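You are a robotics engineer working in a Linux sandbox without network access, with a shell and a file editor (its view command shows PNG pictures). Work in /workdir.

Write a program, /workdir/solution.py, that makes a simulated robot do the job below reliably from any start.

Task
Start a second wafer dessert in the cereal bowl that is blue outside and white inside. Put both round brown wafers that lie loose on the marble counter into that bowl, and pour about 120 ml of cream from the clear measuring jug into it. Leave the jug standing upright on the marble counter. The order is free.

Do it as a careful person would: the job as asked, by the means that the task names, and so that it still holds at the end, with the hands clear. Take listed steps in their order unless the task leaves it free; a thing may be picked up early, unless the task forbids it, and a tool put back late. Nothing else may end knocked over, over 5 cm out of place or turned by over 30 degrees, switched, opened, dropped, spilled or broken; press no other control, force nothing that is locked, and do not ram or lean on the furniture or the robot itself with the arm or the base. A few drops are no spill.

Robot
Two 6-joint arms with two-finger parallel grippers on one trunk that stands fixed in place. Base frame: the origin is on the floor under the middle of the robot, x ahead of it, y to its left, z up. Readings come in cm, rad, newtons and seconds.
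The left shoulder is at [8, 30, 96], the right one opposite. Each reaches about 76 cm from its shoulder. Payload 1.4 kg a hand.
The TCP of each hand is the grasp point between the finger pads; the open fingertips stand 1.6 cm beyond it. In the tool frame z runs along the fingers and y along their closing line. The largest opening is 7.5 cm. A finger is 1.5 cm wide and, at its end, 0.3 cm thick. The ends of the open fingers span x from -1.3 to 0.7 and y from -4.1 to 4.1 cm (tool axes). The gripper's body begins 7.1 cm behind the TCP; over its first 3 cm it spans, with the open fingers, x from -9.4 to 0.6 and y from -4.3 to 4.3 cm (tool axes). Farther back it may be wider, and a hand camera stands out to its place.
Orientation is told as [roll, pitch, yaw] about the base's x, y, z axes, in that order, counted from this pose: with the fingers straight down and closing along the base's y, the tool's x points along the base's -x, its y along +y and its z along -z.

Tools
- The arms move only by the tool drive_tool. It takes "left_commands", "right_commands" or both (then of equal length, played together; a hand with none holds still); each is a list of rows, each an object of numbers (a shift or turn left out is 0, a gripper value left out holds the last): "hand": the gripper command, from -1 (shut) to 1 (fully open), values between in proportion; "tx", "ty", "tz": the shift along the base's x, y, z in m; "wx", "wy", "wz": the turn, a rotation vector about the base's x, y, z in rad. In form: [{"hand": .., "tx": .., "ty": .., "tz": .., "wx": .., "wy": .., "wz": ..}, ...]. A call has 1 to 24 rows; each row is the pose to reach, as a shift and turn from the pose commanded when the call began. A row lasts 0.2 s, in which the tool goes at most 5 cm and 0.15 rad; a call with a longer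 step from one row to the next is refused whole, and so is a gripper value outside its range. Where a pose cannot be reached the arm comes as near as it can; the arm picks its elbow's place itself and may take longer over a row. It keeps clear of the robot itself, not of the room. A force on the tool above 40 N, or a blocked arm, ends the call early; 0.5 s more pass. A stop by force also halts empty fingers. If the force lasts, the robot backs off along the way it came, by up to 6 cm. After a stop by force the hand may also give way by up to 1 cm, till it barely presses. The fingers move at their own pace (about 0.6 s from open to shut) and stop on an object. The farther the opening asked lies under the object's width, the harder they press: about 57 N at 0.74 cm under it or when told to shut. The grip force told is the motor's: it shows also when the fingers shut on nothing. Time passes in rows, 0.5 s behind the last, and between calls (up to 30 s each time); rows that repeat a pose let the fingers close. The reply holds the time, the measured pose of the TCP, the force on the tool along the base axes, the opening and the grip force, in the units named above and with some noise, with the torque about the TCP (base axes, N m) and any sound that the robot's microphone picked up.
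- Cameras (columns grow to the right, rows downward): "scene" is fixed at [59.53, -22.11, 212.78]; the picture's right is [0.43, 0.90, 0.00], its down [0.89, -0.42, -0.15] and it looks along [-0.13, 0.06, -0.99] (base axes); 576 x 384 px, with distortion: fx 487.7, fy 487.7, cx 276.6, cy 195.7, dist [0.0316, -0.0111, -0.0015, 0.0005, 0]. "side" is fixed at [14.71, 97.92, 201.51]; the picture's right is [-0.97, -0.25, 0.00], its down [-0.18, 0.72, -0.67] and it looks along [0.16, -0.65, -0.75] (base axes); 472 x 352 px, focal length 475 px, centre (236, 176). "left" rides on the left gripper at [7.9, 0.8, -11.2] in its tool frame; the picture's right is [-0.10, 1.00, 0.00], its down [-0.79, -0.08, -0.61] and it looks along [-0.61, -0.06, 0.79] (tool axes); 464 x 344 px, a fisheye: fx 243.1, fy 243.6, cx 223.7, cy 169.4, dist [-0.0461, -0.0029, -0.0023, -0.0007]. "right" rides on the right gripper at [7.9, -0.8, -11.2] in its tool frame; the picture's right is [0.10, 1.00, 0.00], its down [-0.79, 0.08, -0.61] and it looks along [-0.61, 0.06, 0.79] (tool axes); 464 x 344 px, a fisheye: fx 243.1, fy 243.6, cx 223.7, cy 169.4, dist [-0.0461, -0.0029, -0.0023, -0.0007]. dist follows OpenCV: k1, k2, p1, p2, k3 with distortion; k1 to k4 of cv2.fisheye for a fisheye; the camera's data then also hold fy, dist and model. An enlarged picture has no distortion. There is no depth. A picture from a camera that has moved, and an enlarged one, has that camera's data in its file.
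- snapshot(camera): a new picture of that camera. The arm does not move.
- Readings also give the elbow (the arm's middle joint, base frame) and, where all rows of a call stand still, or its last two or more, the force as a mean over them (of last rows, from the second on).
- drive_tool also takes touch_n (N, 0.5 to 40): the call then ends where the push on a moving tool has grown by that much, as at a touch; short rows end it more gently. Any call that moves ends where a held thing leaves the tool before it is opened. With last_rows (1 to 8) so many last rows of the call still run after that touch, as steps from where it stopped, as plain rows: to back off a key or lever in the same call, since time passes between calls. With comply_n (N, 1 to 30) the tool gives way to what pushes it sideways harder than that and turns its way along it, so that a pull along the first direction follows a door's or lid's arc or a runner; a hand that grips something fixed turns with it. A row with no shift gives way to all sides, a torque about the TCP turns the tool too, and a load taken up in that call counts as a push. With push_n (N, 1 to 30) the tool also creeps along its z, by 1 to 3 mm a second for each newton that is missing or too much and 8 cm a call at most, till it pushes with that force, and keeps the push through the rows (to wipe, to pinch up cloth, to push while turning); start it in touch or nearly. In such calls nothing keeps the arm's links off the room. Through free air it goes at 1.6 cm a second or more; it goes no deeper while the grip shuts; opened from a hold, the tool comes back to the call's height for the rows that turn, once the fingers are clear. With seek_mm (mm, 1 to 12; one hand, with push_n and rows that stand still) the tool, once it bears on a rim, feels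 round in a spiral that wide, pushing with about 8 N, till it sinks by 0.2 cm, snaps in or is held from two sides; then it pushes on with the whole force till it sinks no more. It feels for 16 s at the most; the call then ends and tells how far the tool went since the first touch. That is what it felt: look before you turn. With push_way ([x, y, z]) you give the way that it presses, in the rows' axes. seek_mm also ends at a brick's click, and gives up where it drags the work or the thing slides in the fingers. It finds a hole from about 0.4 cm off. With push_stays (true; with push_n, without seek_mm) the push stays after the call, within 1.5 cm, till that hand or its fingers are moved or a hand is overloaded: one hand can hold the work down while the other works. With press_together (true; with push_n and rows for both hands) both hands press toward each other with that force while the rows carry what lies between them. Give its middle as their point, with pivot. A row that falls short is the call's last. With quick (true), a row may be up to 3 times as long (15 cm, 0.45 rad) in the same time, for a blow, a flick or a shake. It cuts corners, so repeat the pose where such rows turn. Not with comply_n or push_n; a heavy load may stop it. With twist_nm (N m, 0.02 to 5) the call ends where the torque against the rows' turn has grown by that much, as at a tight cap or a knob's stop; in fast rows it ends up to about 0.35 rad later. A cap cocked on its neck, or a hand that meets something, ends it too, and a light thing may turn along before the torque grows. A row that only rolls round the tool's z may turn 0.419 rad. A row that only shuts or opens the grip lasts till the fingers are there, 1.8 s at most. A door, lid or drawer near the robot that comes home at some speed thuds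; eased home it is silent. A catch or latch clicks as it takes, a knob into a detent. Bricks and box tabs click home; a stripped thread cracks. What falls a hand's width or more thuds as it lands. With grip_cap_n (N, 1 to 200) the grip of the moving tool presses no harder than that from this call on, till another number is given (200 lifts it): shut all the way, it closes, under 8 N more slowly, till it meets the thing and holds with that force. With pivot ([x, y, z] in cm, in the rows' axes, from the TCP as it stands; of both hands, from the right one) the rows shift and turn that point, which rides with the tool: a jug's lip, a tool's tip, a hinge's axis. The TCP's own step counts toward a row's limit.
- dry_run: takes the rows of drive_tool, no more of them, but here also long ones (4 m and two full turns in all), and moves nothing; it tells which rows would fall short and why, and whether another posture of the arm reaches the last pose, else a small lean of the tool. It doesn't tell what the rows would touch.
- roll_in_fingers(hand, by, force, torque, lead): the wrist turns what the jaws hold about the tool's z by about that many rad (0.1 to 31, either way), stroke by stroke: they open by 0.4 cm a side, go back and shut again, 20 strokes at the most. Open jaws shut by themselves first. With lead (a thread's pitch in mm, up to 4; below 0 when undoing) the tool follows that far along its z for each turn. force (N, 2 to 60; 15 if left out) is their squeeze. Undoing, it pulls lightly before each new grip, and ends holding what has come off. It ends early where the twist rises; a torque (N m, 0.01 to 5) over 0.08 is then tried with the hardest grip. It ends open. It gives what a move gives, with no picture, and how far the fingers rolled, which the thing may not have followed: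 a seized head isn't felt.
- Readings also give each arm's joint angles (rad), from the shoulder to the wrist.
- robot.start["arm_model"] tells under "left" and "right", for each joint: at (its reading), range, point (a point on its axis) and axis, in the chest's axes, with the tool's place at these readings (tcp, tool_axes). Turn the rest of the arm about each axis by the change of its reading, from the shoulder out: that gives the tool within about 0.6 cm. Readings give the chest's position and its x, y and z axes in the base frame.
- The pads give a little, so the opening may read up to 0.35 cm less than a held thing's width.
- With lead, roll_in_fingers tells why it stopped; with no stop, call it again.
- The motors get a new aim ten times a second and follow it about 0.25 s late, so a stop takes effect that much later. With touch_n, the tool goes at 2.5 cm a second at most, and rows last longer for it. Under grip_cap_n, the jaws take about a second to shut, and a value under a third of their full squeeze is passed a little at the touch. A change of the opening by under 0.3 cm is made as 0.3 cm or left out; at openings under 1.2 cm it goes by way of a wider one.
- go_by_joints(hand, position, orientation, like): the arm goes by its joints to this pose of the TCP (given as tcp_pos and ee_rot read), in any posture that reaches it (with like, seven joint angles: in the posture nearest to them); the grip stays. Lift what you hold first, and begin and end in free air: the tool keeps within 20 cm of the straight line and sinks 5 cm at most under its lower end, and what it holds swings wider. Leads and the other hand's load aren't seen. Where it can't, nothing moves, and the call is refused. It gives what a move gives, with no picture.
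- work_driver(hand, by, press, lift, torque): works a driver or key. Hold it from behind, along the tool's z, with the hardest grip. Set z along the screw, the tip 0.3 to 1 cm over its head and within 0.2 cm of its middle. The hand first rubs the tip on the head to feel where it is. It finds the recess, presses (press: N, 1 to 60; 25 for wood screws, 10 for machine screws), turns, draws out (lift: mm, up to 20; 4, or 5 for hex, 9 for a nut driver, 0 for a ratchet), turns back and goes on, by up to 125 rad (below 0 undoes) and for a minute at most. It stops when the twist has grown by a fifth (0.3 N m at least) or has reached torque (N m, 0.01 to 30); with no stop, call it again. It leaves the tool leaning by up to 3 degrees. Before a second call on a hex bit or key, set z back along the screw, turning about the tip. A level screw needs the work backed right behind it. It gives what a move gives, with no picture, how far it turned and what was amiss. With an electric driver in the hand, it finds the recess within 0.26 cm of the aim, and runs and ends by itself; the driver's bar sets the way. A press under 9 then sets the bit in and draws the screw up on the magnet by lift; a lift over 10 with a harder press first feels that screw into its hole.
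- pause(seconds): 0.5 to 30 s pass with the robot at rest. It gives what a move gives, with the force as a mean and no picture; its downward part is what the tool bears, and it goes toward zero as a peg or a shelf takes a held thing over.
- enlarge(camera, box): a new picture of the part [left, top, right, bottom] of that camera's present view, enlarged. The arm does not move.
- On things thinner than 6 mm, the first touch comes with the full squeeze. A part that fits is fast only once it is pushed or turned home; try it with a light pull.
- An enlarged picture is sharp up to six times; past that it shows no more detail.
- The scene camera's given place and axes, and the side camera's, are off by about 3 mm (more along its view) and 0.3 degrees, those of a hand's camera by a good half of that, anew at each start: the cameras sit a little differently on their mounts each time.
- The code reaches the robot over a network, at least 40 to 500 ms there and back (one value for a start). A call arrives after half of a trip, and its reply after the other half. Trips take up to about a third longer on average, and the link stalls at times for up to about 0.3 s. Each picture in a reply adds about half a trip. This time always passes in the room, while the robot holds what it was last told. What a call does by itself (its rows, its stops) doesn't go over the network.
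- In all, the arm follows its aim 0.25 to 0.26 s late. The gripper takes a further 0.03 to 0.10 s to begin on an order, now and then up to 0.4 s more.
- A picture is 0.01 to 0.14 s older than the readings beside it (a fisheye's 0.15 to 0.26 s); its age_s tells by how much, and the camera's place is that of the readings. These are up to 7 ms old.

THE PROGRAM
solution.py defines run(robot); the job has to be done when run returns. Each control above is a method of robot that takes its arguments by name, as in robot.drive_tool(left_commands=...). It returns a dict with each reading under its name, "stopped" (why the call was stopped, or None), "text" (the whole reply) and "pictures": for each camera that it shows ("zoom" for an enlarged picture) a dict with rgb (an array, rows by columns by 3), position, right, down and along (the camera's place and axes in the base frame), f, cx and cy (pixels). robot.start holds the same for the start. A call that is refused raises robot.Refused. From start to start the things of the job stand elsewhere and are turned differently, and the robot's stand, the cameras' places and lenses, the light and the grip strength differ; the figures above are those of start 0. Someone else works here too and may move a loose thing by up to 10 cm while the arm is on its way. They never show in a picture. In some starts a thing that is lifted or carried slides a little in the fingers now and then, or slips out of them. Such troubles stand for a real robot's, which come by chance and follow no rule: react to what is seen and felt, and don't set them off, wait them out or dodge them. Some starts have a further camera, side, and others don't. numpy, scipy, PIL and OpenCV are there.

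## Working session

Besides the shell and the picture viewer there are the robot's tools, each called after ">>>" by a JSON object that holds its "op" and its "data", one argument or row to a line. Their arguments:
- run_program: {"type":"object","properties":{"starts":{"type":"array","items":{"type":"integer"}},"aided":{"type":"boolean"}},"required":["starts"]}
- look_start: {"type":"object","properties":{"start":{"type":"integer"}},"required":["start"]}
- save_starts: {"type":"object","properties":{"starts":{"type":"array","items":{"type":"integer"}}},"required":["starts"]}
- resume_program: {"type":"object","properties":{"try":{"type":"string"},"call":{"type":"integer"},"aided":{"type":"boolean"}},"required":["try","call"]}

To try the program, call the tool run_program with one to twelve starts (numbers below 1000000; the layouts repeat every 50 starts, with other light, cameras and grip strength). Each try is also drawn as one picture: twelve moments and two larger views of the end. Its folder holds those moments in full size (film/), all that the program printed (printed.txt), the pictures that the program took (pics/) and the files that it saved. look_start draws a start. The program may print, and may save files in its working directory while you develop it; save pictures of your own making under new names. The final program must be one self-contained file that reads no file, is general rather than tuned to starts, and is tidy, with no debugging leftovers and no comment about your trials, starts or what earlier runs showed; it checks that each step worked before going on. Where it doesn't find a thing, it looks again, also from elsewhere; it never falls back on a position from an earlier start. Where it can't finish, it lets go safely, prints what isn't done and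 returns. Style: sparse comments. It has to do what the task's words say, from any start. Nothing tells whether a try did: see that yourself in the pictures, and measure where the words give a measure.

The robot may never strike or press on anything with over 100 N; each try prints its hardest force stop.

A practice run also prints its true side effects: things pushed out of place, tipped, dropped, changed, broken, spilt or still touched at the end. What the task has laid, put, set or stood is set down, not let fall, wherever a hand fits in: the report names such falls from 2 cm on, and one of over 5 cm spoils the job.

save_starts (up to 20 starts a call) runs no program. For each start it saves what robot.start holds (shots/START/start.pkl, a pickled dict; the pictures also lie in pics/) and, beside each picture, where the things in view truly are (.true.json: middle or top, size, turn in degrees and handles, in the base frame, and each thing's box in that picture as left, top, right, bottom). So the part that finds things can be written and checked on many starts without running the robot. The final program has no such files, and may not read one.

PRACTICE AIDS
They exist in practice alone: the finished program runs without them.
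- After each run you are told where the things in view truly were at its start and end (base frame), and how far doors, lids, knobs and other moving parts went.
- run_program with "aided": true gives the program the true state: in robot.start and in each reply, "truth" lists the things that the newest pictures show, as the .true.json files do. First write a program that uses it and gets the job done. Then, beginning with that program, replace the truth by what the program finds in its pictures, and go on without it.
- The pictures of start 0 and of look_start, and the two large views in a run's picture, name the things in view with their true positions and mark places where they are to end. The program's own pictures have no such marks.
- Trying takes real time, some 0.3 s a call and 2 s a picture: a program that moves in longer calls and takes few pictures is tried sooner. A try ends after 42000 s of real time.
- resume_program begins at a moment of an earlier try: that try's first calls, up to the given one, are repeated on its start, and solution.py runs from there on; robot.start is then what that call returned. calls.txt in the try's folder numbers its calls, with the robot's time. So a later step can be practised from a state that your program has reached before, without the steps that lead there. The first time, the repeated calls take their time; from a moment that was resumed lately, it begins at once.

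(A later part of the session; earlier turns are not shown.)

```bash
cd /workdir; ls src dev runs; wc -l src/*
```

```text
dev:
b3.py
base.py
bowl1.py
bowl2.py
build.sh
debug.py
e1.py
e2.py
e3.py
e4.py
e5.py
f1.py
f2.py
j3.py
jug1.py
jug2.py
m1.png
mont.py
o1.py
p1.py
p2.py
p3.py
reach.py
sheet.py
summ.py
t.py
vis.py
w1.py

runs:
003_start0
004_start0
005_start2
006_start2
007_start2
008_start2
009_start2
010_start2
011_start0
011_start6
012_start0

src:
a_geom.py
b_things.py
c_arm.py
d_job.py
  239 src/a_geom.py
  195 src/b_things.py
  205 src/c_arm.py
  364 src/d_job.py
 1003 total
```

```bash
cd /workdir; cat src/a_geom.py src/b_things.py
```

```text
"""Puts the two loose wafers into the cereal bowl and pours 120 ml of cream over them."""
import cv2
import numpy as np
from scipy import ndimage
from scipy.spatial import cKDTree
from scipy.spatial.transform import Rotation

# Lengths are in cm, volumes in ml, angles in rad.
COUNTER = 90.0
UP = np.array([0.0, 0.0, 1.0])
rad = np.radians
norm = np.linalg.norm


class Trouble(Exception):
    pass


def turn(v):
    return cv2.Rodrigues(np.asarray(v, float))[0]


def turn_of(R):
    return Rotation.from_matrix(R).as_rotvec()


def about_z(a):
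    return turn([0, 0, a])


def heading(a):
    return np.array([np.cos(a), np.sin(a), 0.0])


def bearing(v):
    return np.arctan2(v[1], v[0])


def wrap(a):
    return (a + np.pi) % (2 * np.pi) - np.pi


def unit(v):
    return v / (norm(v, axis=-1, keepdims=True) + 1e-12)


def gap(a, b):
    return norm(np.asarray(a)[..., :2] - np.asarray(b)[..., :2], axis=-1)


def ring(r, z, a):
    return np.stack(np.broadcast_arrays(r * np.cos(a), r * np.sin(a), z), -1)


class Pose:
    def __init__(self, p=(0, 0, 0), R=np.eye(3)):
        self.p, self.R = np.array(p, float), np.array(R, float)

    def __call__(self, points):
        return np.asarray(points, float) @ self.R.T + self.p

    def __mul__(self, other):
        return Pose(self(other.p), self.R @ other.R)

    def inverse(self):
        return Pose(-self.R.T @ self.p, self.R.T)

    def moved(self, shift=(0, 0, 0), rotation=(0, 0, 0)):
        return Pose(self.p + shift, turn(rotation) @ self.R)

    def off(self, other):
        return norm(other.p - self.p), norm(turn_of(other.R @ self.R.T))

    def toward(self, other, share):
        return self.moved((other.p - self.p) * share, turn_of(other.R @ self.R.T) * share)

    @property
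    def yaw(self):
        return bearing(self.R[:, 0])

    @property
    def lean(self):
        return np.arccos(np.clip(self.R[2, 2], -1, 1))


class View:
    """A picture with its camera."""

    def __init__(self, picture):
        self.rgb = np.asarray(picture["rgb"], np.float32)
        self.size = np.array(self.rgb.shape[1::-1])
        self.eye = np.array(picture["position"], float)
        self.axes = np.array([picture["right"], picture["down"], picture["along"]], float)
        self.f = np.array([picture["f"], picture.get("fy", picture["f"])], float)
        self.centre = np.array([picture["cx"], picture["cy"]], float)
        self.dist = picture.get("dist")
        self.fisheye = picture.get("model") == "fisheye"
        self.layers = {}

    def _bend(self, xy):
        if self.dist is None:
            return xy
        k, r2 = self.dist, (xy ** 2).sum(-1, keepdims=True)
        if self.fisheye:
            r = np.sqrt(r2) + 1e-9
            t = np.arctan(r)
            return xy * t * (1 + k[0] * t ** 2 + k[1] * t ** 4 + k[2] * t ** 6 + k[3] * t ** 8) / r
        r2 = np.minimum(r2, 2.0)
        cross = 2 * xy[..., :1] * xy[..., 1:] * np.array([k[2], k[3]])
        return xy * (1 + k[0] * r2 + k[1] * r2 ** 2 + k[4] * r2 ** 3) + cross + (r2 + 2 * xy ** 2) * np.array([k[3], k[2]])

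    def project(self, points):
        d = (np.asarray(points, float) - self.eye) @ self.axes.T
        return self._bend(d[..., :2] / np.maximum(d[..., 2:], 1e-3)) * self.f + self.centre

    def rays(self, pixels):
        bent = (np.asarray(pixels, float) - self.centre) / self.f
        xy = bent.copy()
        for _ in range(0 if self.dist is None else 25):
            xy += (bent - self._bend(xy)) * (1 + (xy ** 2).sum(-1, keepdims=True) * self.fisheye) ** 0.7
        return unit(np.concatenate([xy, np.ones_like(xy[..., :1])], -1) @ self.axes)

    def on_level(self, pixels, z):
        d = self.rays(pixels)
        return self.eye + d * (z - self.eye[2]) / d[..., 2:]

    def shows(self, pixels, margin=2):
        return ((pixels >= margin) & (pixels < self.size - 1 - margin)).all(-1)

    def scale(self, point):
        return self.f[0] / norm(point - self.eye)

    def layer(self, name, blur=0.8):
        if (name, blur) not in self.layers:
            r, g, b = np.log(cv2.GaussianBlur(self.rgb, (0, 0), 0.6) + 20).transpose(2, 0, 1)
            image = {"blue": b - r, "red": r - g - np.maximum(g - b, 0), "light": (r + g + b) / 3,
                     "colour": np.dstack([r, g, b])}[name]
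            self.layers[name, blur] = cv2.GaussianBlur(image, (0, 0), blur)
        return self.layers[name, blur]


def sample(image, pixels):
    grid = pixels.reshape(-1, pixels.shape[-2], 2).astype(np.float32)
    values = cv2.remap(image, grid[..., 0], grid[..., 1], cv2.INTER_LINEAR, borderMode=cv2.BORDER_REPLICATE)
    return values.reshape(pixels.shape[:-1] + image.shape[2:])


class Edge:
    """Points of a thing's outline, with what the picture shows across it."""

    def __init__(self, points, along, outward, layer, kind, full):
        self.points, self.along, self.outward = points, along, outward
        self.layer, self.kind, self.full = layer, kind, full

    def in_view(self, view, pose):
        pixels = view.project(pose(self.points))
        t = unit(view.project(pose(self.points + 0.05 * self.along)) - pixels)
        normals = np.stack([t[:, 1], -t[:, 0]], -1)
        out = view.project(pose(self.points + 0.05 * self.outward)) - pixels
        return pixels, normals * np.sign((normals * out).sum(-1, keepdims=True) + 1e-12)

    def response(self, view, pixels, normals, step):
        """From 0 to about 1: how much each pixel looks like this edge."""
        image = view.layer(self.layer, round(0.6 * step, 1))
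        inner, outer = sample(image, pixels - step * normals), sample(image, pixels + step * normals)
        if self.kind == "change":
            value = norm(outer - inner, axis=-1)
        elif self.kind in ("rise", "fall"):
            value = (outer - inner) * (1 if self.kind == "rise" else -1)
        else:
            inner, outer = sample(image, pixels - 2 * step * normals), sample(image, pixels + 2 * step * normals)
            sign = 1 if self.kind == "ridge" else -1
            middle = sample(image, pixels)
            value = np.minimum(sign * (middle - inner), sign * (middle - outer))
        value = np.maximum(value, 0) * view.shows(pixels)
        return value / (value + self.full)


def best_shift(view, edges, pose, span):
    """The shift across the line of sight, of up to span, that lays the edges best on the picture."""
    reach = span * view.scale(pose.p)
    step = max(1.0, reach / 20)
    axis = np.arange(-reach, reach + 0.1, step)
    shifts = np.stack(np.meshgrid(axis, axis), -1).reshape(-1, 2)
    score = 0
    for edge in edges:
        pixels, normals = edge.in_view(view, pose)
        score = score + edge.response(view, pixels + shifts[:, None], normals, step).sum(1)
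    middle = pose(np.vstack([e.points for e in edges]).mean(0))
    return view.rays(view.project(middle) + shifts[np.argmax(score)]) * norm(middle - view.eye) + view.eye - middle


def fit(view, outline, prior, spread, search=0.0, spans=(0.8, 0.5, 0.3, 0.2, 0.15), start=None):
    """Fits a thing's outline to a picture. Gives the pose and each edge's share of matched points."""
    pose, spread = start or prior, np.asarray(spread, float)
    if search:
        pose = pose.moved(best_shift(view, outline(pose.inverse()(view.eye)), pose, search))
    for span in spans:
        reach = max(3.0, span * view.scale(pose.p))
        step = max(1.0, reach / 10)
        offsets = np.linspace(-reach, reach, 41)
        found = []
        for edge in outline(pose.inverse()(view.eye)):
            pixels, normals = edge.in_view(view, pose)
            score = edge.response(view, pixels[:, None] + offsets[:, None] * normals[:, None], normals[:, None], step)
            score = ndimage.gaussian_filter1d(score, 1.0, axis=1) * (1 - 0.3 * (offsets / reach) ** 2)
            at = offsets[score.argmax(1)]
            found.append((edge.points, pixels + at[:, None] * normals, normals, score.max(1)))
        points, targets, normals, strength = (np.concatenate(part) for part in zip(*found))

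        def misses(p):
            return ((view.project(p(points)) - targets) * normals).sum(-1)

        noise = max(0.8, reach / 4)
        for _ in range(4):
            miss = misses(pose)
            slope = np.stack([(misses(pose.moved(d[:3], d[3:])) - miss) / 1e-3 for d in np.eye(6) * 1e-3], -1)
            weight = strength ** 2 / (1 + (miss / noise) ** 2) ** 2 / noise ** 2
            drift = np.r_[pose.p - prior.p, turn_of(pose.R @ prior.R.T)]
            d = np.linalg.solve(slope.T * weight @ slope + np.diag(spread ** -2.0),
                                -slope.T @ (weight * miss) - drift / spread ** 2)
            pose = pose.moved(d[:3], d[3:])
    good = (np.abs(misses(pose)) < max(1.5, 0.1 * view.scale(pose.p))) & (strength > 0.3)
    return pose, [part.mean() if len(part) else 0.0 for part in np.split(good, np.cumsum([len(f[0]) for f in found])[:-1])]


def circle(r, z, angles, *look):
    return Edge(ring(r, z, angles), ring(1, 0, angles + np.pi / 2), ring(1, 0, angles), *look)


def flanks(radii, heights, eye, *look):
    """The silhouette of a round body seen from eye."""
    slope = np.gradient(radii, heights)
    facing = (radii + slope * (eye[2] - heights)) / norm(eye[:2])
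    seen = np.abs(facing) < 1
    a = bearing(eye) + np.r_[np.arccos(facing[seen]), -np.arccos(facing[seen])]
    r, z, s = (np.tile(v[seen], 2) for v in (radii, heights, slope))
    points, outward = ring(r, z, a), unit(ring(1, -s, a))
    return Edge(points, unit(np.cross(outward, points - eye)), outward, *look)


# Shapes, as heights and radii over each thing's foot. The jug's x axis points to its handle.
BOWL_RIM = 6.8
BOWL_OUTSIDE = ([0, 0.8, 1.5, 2.5, 3.5, 4.5, 5.5, 6.5, 6.8], [3.4, 3.6, 4.6, 5.7, 6.4, 6.9, 7.2, 7.4, 7.45])
BOWL_INSIDE = ([0.75, 0.95, 1.5, 2.5, 3.13, 4.12, 5.5, 6.8], [3.0, 3.42, 4.15, 5.25, 5.75, 6.33, 6.85, 7.1])
JUG_RIM = 14.42
JUG_OUTSIDE = ([0, JUG_RIM], [5.02, 5.97])
JUG_INSIDE = ([0.35, JUG_RIM], [4.84, 5.77])
JUG_MARKS = np.array([2.0, 3.6, 5.13, 6.62, 8.04, 9.42, 10.74, 12.03])
JUG_LIP = np.array([-7.1, 0, JUG_RIM])
JUG_BAR = np.array([9.45, 0, 8.0])
WAFER = ([0.0, 0.15, 0.3, 0.45, 0.6, 0.7, 0.8], [1.42, 1.42, 1.33, 1.15, 0.88, 0.62, 0.0])
AROUND = np.linspace(-np.pi, np.pi, 72, endpoint=False)
PLACES = np.stack(np.meshgrid(np.arange(28, 82, 0.5), np.arange(-52, 48, 0.5), [COUNTER], indexing="ij"), -1)[:, :, 0]
STANDING = [2, 2, 1e-3, 1e-4, 1e-4, 0.3]
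FROM_HAND = [2, 2, 2, 0.07, 0.07, 1e-3]


def radius(shape, z):
    return np.interp(z, *shape)


def content(shape, level):
    z = np.linspace(shape[0][0], max(level, shape[0][0]), 60)
    return np.pi * np.mean(radius(shape, z) ** 2) * (z[-1] - z[0])


def shell(shape):
    return np.vstack([ring(radius(shape, z), z, AROUND[::2]) for z in np.linspace(0, shape[0][-1], 14)])


def jug_rim(a):
    return ring(5.88 + 1.21 * np.exp(-(wrap(a - np.pi) / 0.31) ** 2), JUG_RIM, a)


BOWL_BODY = shell(BOWL_OUTSIDE)
JUG_HANDLE = np.array([(x, y, z) for y in (-0.7, 0.7) for x, z in
                       [(9.45, z) for z in np.arange(3.5, 13)] + [(x, 13.4) for x in np.arange(6, 10)]])
JUG_BODY = np.vstack([shell(JUG_OUTSIDE), jug_rim(AROUND), JUG_HANDLE])


def facing(eye, half):
    return bearing(eye) + np.linspace(-half, half, 30)


def bowl_from_above(eye):
    return [circle(7.33, BOWL_RIM, AROUND, "blue", "rise", 0.06)]


def bowl_from_aside(eye):
    z, near = np.arange(1, 6.6, 0.25), facing(eye, 1.3)
    return [circle(7.3, BOWL_RIM, near, "blue", "rise", 0.1),
            circle(7.3, BOWL_RIM, near + np.pi, "colour", "change", 0.1),
            flanks(radius(BOWL_OUTSIDE, z), z, eye, "blue", "fall", 0.1)]


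def jug_from_above(eye):
    a = np.r_[AROUND, np.pi + np.linspace(-0.5, 0.5, 24)]
    along = unit(jug_rim(a + 0.01) - jug_rim(a))
    return [Edge(jug_rim(a), along, ring(1, 0, a), "light", "valley", 0.06)]


def wafer_outline(eye):
    z, near = np.linspace(0.05, 0.78, 25), facing(eye, 1.4)
    return [circle(1.42, 0.05, near, "blue", "rise", 0.15), flanks(radius(WAFER, z), z, eye, "blue", "rise", 0.15)]


def at_places(view, image, points):
    pixels = view.project(PLACES.reshape(-1, 1, 3) + points)
    return (sample(image.astype(np.float32), pixels) * view.shows(pixels)).mean(-1).reshape(PLACES.shape[:2])


def edge_at_places(view, edge):
    points = PLACES.reshape(-1, 1, 3) + edge.points
    pixels = view.project(points)
    normals = unit(view.project(points + 0.05 * edge.outward) - pixels)
    return edge.response(view, pixels, normals, 1.0).mean(-1).reshape(PLACES.shape[:2])


def peaks(score, least, most=3):
    score = ndimage.gaussian_filter(score, 0.5)
    top = (score == ndimage.maximum_filter(score, 7)) & (score > least)
    return PLACES[top][np.argsort(-score[top])[:most]]


def tints(view):
    """The picture's log colours against those of the marble."""
    colour = view.layer("colour", 0.3)
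    pixels = view.project(PLACES[30:70:2, ::2].reshape(-1, 3))
    return (colour - np.median(sample(colour, pixels[view.shows(pixels)][None])[0], 0)).transpose(2, 0, 1)


def bowl_candidates(view):
    r, g, b = tints(view)
    white = (np.abs(r - b) < 0.35) & (g > -0.5)
    inside = np.vstack([ring(k, BOWL_RIM, AROUND[::4]) for k in (2.5, 4.5, 6.3)])
    return peaks(edge_at_places(view, bowl_from_above(None)[0]) * at_places(view, white, inside) ** 2, 0.2)


def jug_candidates(view):
    return peaks(edge_at_places(view, circle(5.88, JUG_RIM, AROUND, "light", "valley", 0.05)), 0.15)


def wafer_candidates(view):
    r, g, b = tints(view)
    brown = np.minimum(r - g, g - b) > 0.14
    inside = np.vstack([ring(k, 0.4, AROUND[::9]) for k in (0.4, 0.9)])
    beside = np.vstack([ring(k, 0.4, AROUND[::4]) for k in (2.3, 3.0)])
    return peaks(at_places(view, brown, inside) - 2 * at_places(view, r - b > 0.3, beside), 0.4, 6)


def jug_marks():
    a = [rad(np.linspace(-109.5, -94 if i % 2 else -101.5, 8 if i % 2 else 5)) for i in range(8)]
    z, a = np.repeat(JUG_MARKS, [len(part) for part in a]), np.concatenate(a)
    return Edge(ring(radius(JUG_OUTSIDE, z), z, a), ring(1, 0, a + np.pi / 2), ring(0, 1, a), "red", "ridge", 0.04)


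def jug_from_aside(eye):
    z, low = np.linspace(3, 13.5, 22), np.linspace(0.5, 2.2, 10)
    return [jug_marks(), circle(4.85, 0.35, facing(eye, 1.1), "light", "fall", 0.1),
            flanks(radius(JUG_INSIDE, low), low, eye, "colour", "change", 0.1),
            flanks(radius(JUG_OUTSIDE, z), z, eye, "colour", "change", 0.2)] + jug_from_above(eye)


def cavity():
    z = np.arange(0.4, JUG_RIM, 0.1)
    r, a = np.sqrt((np.arange(400) + 0.5) / 400), np.arange(400) * 2.39996
    wall = radius(JUG_INSIDE, z)[:, None]
    return ring(wall * r, z[:, None], a + 7 * z[:, None]).reshape(-1, 3), np.repeat(np.pi * wall ** 2 * 0.1 / 400, 400)


JUG_CELLS, JUG_CELL_SIZES = cavity()


def cream_volume(up, height):
    """What the jug holds under the plane at height along up, in the jug's frame."""
    return JUG_CELL_SIZES @ np.clip((height - JUG_CELLS @ up) / 0.2 + 0.5, 0, 1)


def cream_height(up, volume):
    heights = JUG_CELLS @ up
    order = np.argsort(heights)
    return np.interp(volume, np.cumsum(JUG_CELL_SIZES[order]), heights[order])


def shore(up, height):
    """Where that plane meets the jug's wall and floor, in order round the surface."""
    a = np.linspace(0, 2 * np.pi, 720, endpoint=False)
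    across = ring(1, 0, a) @ up
    z = (height - 4.817 * across) / (up[2] + 0.066 * across)
    points = ring(radius(JUG_INSIDE, z), z, a)
    dry = z < JUG_INSIDE[0][0]
    down = unit(up * [1, 1, 0])
    points[dry, 2] = JUG_INSIDE[0][0]
    points[dry] += np.outer((height - points[dry] @ up) / (down @ up + 1e-9), down)
    run = np.r_[0, np.cumsum(norm(np.diff(points, axis=0), axis=1))]
    return points[np.searchsorted(run, np.linspace(0, run[-1], 100, endpoint=False))]


def fit_bowl(view, place):
    bowl, (rim,) = fit(view, bowl_from_above, Pose(place), STANDING, search=2.0)
    across = sample(view.layer("blue", 0.3), view.project(bowl(ring(np.arange(6.8, 8.2, 0.05), BOWL_RIM, AROUND[:, None]))))
    blue = np.mean(across.max(1) - np.maximum(across[:, 0], np.minimum(across[:, -1], 0.3)) > 0.08)
    return bowl, min(rim, 2 * blue)


def fit_jug(view, place):
    place = fit(view, lambda eye: [circle(5.88, JUG_RIM, AROUND, "light", "valley", 0.06)], Pose(place), STANDING, 2.0)[0].p
    rim = jug_from_above(None)[0]
    turned = [Pose(place, about_z(a)) for a in AROUND]
    scores = [rim.response(view, *(part[None] for part in rim.in_view(view, pose)), 2.0).sum() for pose in turned]
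    jug, (share,) = fit(view, jug_from_above, turned[np.argmax(scores)], STANDING, spans=(0.4, 0.3, 0.2, 0.15))
    return jug, share


def standing_volume(view, jug):
    """The cream in the upright jug, by the height of its edge on the wall."""
    levels, near = np.arange(0.8, 12.5, 0.02), facing(jug.inverse()(view.eye), 1.0)
    scores = []
    for z in levels:
        edge = Edge(ring(radius(JUG_INSIDE, z), z, near), ring(1, 0, near + np.pi / 2), ring(0, 1, near), "light", "rise", 0.15)
        scores.append(edge.response(view, *(part[None] for part in edge.in_view(view, jug)), 1.5).mean())
    scores = ndimage.gaussian_filter1d(scores, 1.5)
    return content(JUG_INSIDE, levels[scores.argmax()]), scores.max()


def tipped(azimuth, tilt):
    return about_z(azimuth + np.pi) @ turn([0, -tilt, 0])


def brimming_tilt(volume):
    """The tilt at which the jug holds just that much."""
    tilts = rad(np.arange(88, 10, -4))
    return np.interp(volume, [cream_volume(up, JUG_LIP @ up) for up in (tipped(0, a)[2] for a in tilts)], tilts)
```

```bash
cd /workdir; cat src/c_arm.py
```

```text
DOWN = np.diag([-1.0, 1.0, -1.0])
ELBOW_STRAIGHT = 0.45
ROW_KEYS = ("tx", "ty", "tz", "wx", "wy", "wz")


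def aim(azimuth, pitch):
    """Fingers that lean by pitch from straight down toward azimuth, and close level."""
    return about_z(azimuth) @ turn([0, -pitch, 0]) @ DOWN


def backed(pose, distance):
    return pose.moved(-distance * pose.R[:, 2])


def line(a, b, step=2.0, swing=0.08):
    n = max(1, int(np.ceil((np.array(a.off(b)) / (step, swing)).max())))
    return [a.toward(b, (i + 1) / n) for i in range(n)]


def hand_balls(opening):
    """The hand as balls (x, y, z, radius) in the tool's frame."""
    finger = [(-0.4, 0.15, 1.0, 0.1), (-0.8, 0.4, -1.5, 0.7), (-0.8, 0.8, -4, 1.2), (-3.5, 0.8, -4.5, 1.3),
              (-0.9, 1.0, -6.3, 1.5), (-4.4, 1.0, -6.5, 1.5), (-8, 1.0, -6.8, 1.5)]
    balls = [(x, side * (opening / 2 + y), z, r) for x, y, z, r in finger for side in (-1, 1)]
    balls += [(x, y, -8.9, 2.0) for x in (-1.2, -4.4, -7.6) for y in (-2.5, 0, 2.5)]
    balls += [(-4.4, 0, -13, 3.5), (-9.5, 0, -12, 2.5), (-4.4, 0, -18, 4.5), (-4.4, 0, -24, 5.5),
              (1, 0, -13, 1.0), (4.5, 0, -12, 1.0), (7.9, 0, -11.2, 1.8)]
    return np.array(balls)


def hand_at(poses, opening):
    balls = hand_balls(opening)
    return np.array([pose(balls[:, :3]) for pose in poses]), balls[:, 3]


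def clearance(poses, opening, things):
    """For each pose, the room between the hand and the points of things or the counter."""
    points, radii = hand_at(poses, opening)
    room = points[..., 2] - COUNTER + 2.0 * (radii < 1.25) * (hand_balls(opening)[:, 2] > -5)
    if len(things):
        room = np.minimum(room, cKDTree(things).query(points, distance_upper_bound=12)[0])
    return (room - radii).min(1)


class Chain:
    """An arm's kinematics, for many poses at once."""

    def __init__(self, model, chest):
        self.live = norm(model["axis"], axis=1) > 0.5
        self.rest, self.limits, points, axes = (np.array(model[k], float)[self.live] for k in ("at", "range", "point", "axis"))
        self.points, self.axes = points + chest, unit(axes)
        self.limits[2, 0] = ELBOW_STRAIGHT
        self.tool = Pose(np.array(model["tcp"]) + chest, Rotation.from_matrix(np.transpose(model["tool_axes"])).as_matrix())

    def forward(self, joints):
        R, t = np.tile(np.eye(3), (len(joints), 1, 1)), np.zeros((len(joints), 3))
        places, axes = [], []
        for axis, point, angle in zip(self.axes, self.points, (joints - self.rest).T):
            places.append(R @ point + t)
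            axes.append(R @ axis)
            R = R @ Rotation.from_rotvec(angle[:, None] * axis).as_matrix()
            t = places[-1] - R @ point
        return R @ self.tool.p + t, R @ self.tool.R, np.stack(places, 1), np.stack(axes, 1)

    def poses(self, joints):
        return [Pose(p, R) for p, R in zip(*self.forward(joints)[:2])]

    def solve(self, poses):
        """The joints for each pose, and their slack to the limits (below 0 where it is out of reach)."""
        goal_p, goal_R = np.array([pose.p for pose in poses]), np.array([pose.R for pose in poses])
        joints = np.tile(self.rest, (len(poses), 1))
        for _ in range(22):
            p, R, places, axes = self.forward(joints)
            miss = np.c_[(goal_p - p) / 20, turn_of(goal_R @ R.transpose(0, 2, 1))]
            slope = np.concatenate([np.cross(axes, p[:, None] - places) / 20, axes], -1)
            pull = (slope @ miss[..., None])[..., 0]
            slope *= ~((joints <= self.limits[:, 0]) & (pull < 0) | (joints >= self.limits[:, 1]) & (pull > 0))[..., None]
            damping = (1e-3 + 0.5 * norm(miss, axis=1))[:, None, None] * np.eye(6)
            step = np.linalg.solve(slope @ slope.transpose(0, 2, 1) + damping, slope @ miss[..., None])[..., 0]
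            step *= np.minimum(1, 0.4 / (np.abs(step).max(1, keepdims=True) + 1e-9))
            joints = np.clip(joints + step, *self.limits.T)
        slack = np.minimum(joints - self.limits[:, 0], self.limits[:, 1] - joints).min(1)
        return joints, slack - 5 * norm(miss, axis=1)

    def sweep(self, a, b):
        """Poses along an even motion of the joints, short enough for rows."""
        trial = self.poses(np.linspace(a, b, 11))
        longest = np.max([x.off(y) for x, y in zip(trial, trial[1:])], 0)
        return self.poses(np.linspace(a, b, 2 + int(10 * (longest / (3.0, 0.11)).max())))[1:]


class Arm:
    def __init__(self, rig, side):
        self.rig, self.side = rig, side
        start = rig.robot.start
        self.chain = Chain(start["arm_model"][side], np.array(start["chest position"]))
        self.aimed = self.pose

    def read(self, name):
        return np.array(self.rig.state[f"{self.side}_{name}"], float)

    @property
    def pose(self):
        return Pose(self.read("tcp_pos"), Rotation.from_euler("xyz", self.read("ee_rot")).as_matrix() @ DOWN)

    @property
    def joints(self):
        return self.read("joint angles")[self.chain.live]

    @property
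    def width(self):
        return float(self.read("width"))

    @property
    def lead(self):
        """How far the command lies ahead of the soft arm: a shift and a turn."""
        return self.aimed.p - self.pose.p, turn_of(self.aimed.R @ self.pose.R.T)

    def command(self, poses, opening=None, **options):
        """Drives through these commanded poses. Tells whether nothing stopped it."""
        for i in range(0, len(poses), 24):
            lead, batch = self.lead, poses[i:i + 24]
            rows = [dict(zip(ROW_KEYS, np.r_[(pose.p - self.aimed.p) / 100, turn_of(pose.R @ self.aimed.R.T)].tolist()))
                    for pose in batch]
            for row in rows if opening is not None else []:
                row["hand"] = float(np.clip(opening / 3.75 - 1, -1, 1))
            if self.rig.call("drive_tool", **{self.side + "_commands": rows}, **options)["stopped"]:
                self.aimed = self.pose.moved(*lead)
                return False
            self.aimed = batch[-1]
        return True

    def follow(self, poses, start=None, **options):
        """Drives along poses that begin at start, with the command's present lead."""
        start = start or self.pose
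        lead = self.aimed.p - start.p, turn_of(self.aimed.R @ start.R.T)
        return self.command([pose.moved(*lead) for pose in poses], **options)

    def glide(self, goal, step=2.0, swing=0.08, **options):
        return self.follow(line(self.pose, goal, step, swing), **options)

    def settle(self, goal, near=(0.25, 0.015), tries=3, step=1.0, swing=0.05, **options):
        for _ in range(tries):
            if np.all(np.array(self.pose.off(goal)) < near):
                break
            if not self.glide(goal, step, swing, **options):
                return False
        return True

    def grip(self, opening, **options):
        return self.command([self.aimed] * 3, opening, **options)

    def travel(self, goal, things, opening=None):
        """Goes by the joints to goal, over the things."""
        here, wide = self.pose, max(self.width, opening or 0)
        ends = clearance([here, goal], wide, things)
        routes = []
        for up, down in ((0, 0), (6, 0), (0, 6), (6, 6), (12, 12), (20, 20)):
            stops = [backed(end, rise / 2).moved(UP * rise * 0.7) for end, rise in ((here, up), (goal, down)) if rise]
            joints = [self.joints, *self.chain.solve(stops + [goal])[0]]
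            poses = [pose for a, b in zip(joints, joints[1:]) for pose in self.chain.sweep(a, b)]
            from_ends = np.array([[norm(pose.p - end.p) for end in (here, goal)] for pose in poses])
            needed = np.minimum(3.0, (ends - 0.5 + 0.2 * from_ends).min(1))
            routes.append((min(0, (clearance(poses, wide, things) - needed).min()), -len(poses), poses))
        lack, _, poses = max(routes, key=lambda route: route[:2])
        if lack < -1.5:
            raise Trouble(f"the {self.side} hand has no free way")
        if not self.follow(poses, self.chain.poses(self.joints[None])[0], opening=opening):
            raise Trouble(f"the {self.side} hand was stopped on its way")


class Rig:
    """The robot with its latest readings, its arms and its cameras."""

    def __init__(self, robot):
        self.robot, self.state = robot, dict(robot.start)
        self.arms = {side: Arm(self, side) for side in ("left", "right")}
        self.seen = {name: View(picture) for name, picture in robot.start["pictures"].items()}
        self.mounts = {side: arm.pose.inverse() * Pose(self.seen[side].eye, self.seen[side].axes.T)
                       for side, arm in self.arms.items()}

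    def call(self, name, **arguments):
        try:
            reply = getattr(self.robot, name)(**arguments)
        except self.robot.Refused as refusal:
            raise Trouble(f"{name} was refused: {refusal}")
        self.state.update(reply)
        return reply

    def look(self, camera):
        return View(self.call("snapshot", camera=camera)["pictures"][camera])

    def close_look(self, camera, point, reach):
        """An enlarged picture of what lies within reach of point."""
        lens = self.seen[camera]
        if camera in self.arms:
            place = self.arms[camera].pose * self.mounts[camera]
            lens.eye, lens.axes = place.p, place.R.T
        middle, half = lens.project(point), max(reach * lens.scale(point), 16)
        if not lens.shows(middle):
            return self.look(camera)
        box = np.r_[np.maximum(middle - half, 0), np.minimum(middle + half, lens.size)]
        return View(self.call("enlarge", camera=camera, box=[int(v) for v in box])["pictures"]["zoom"])
```

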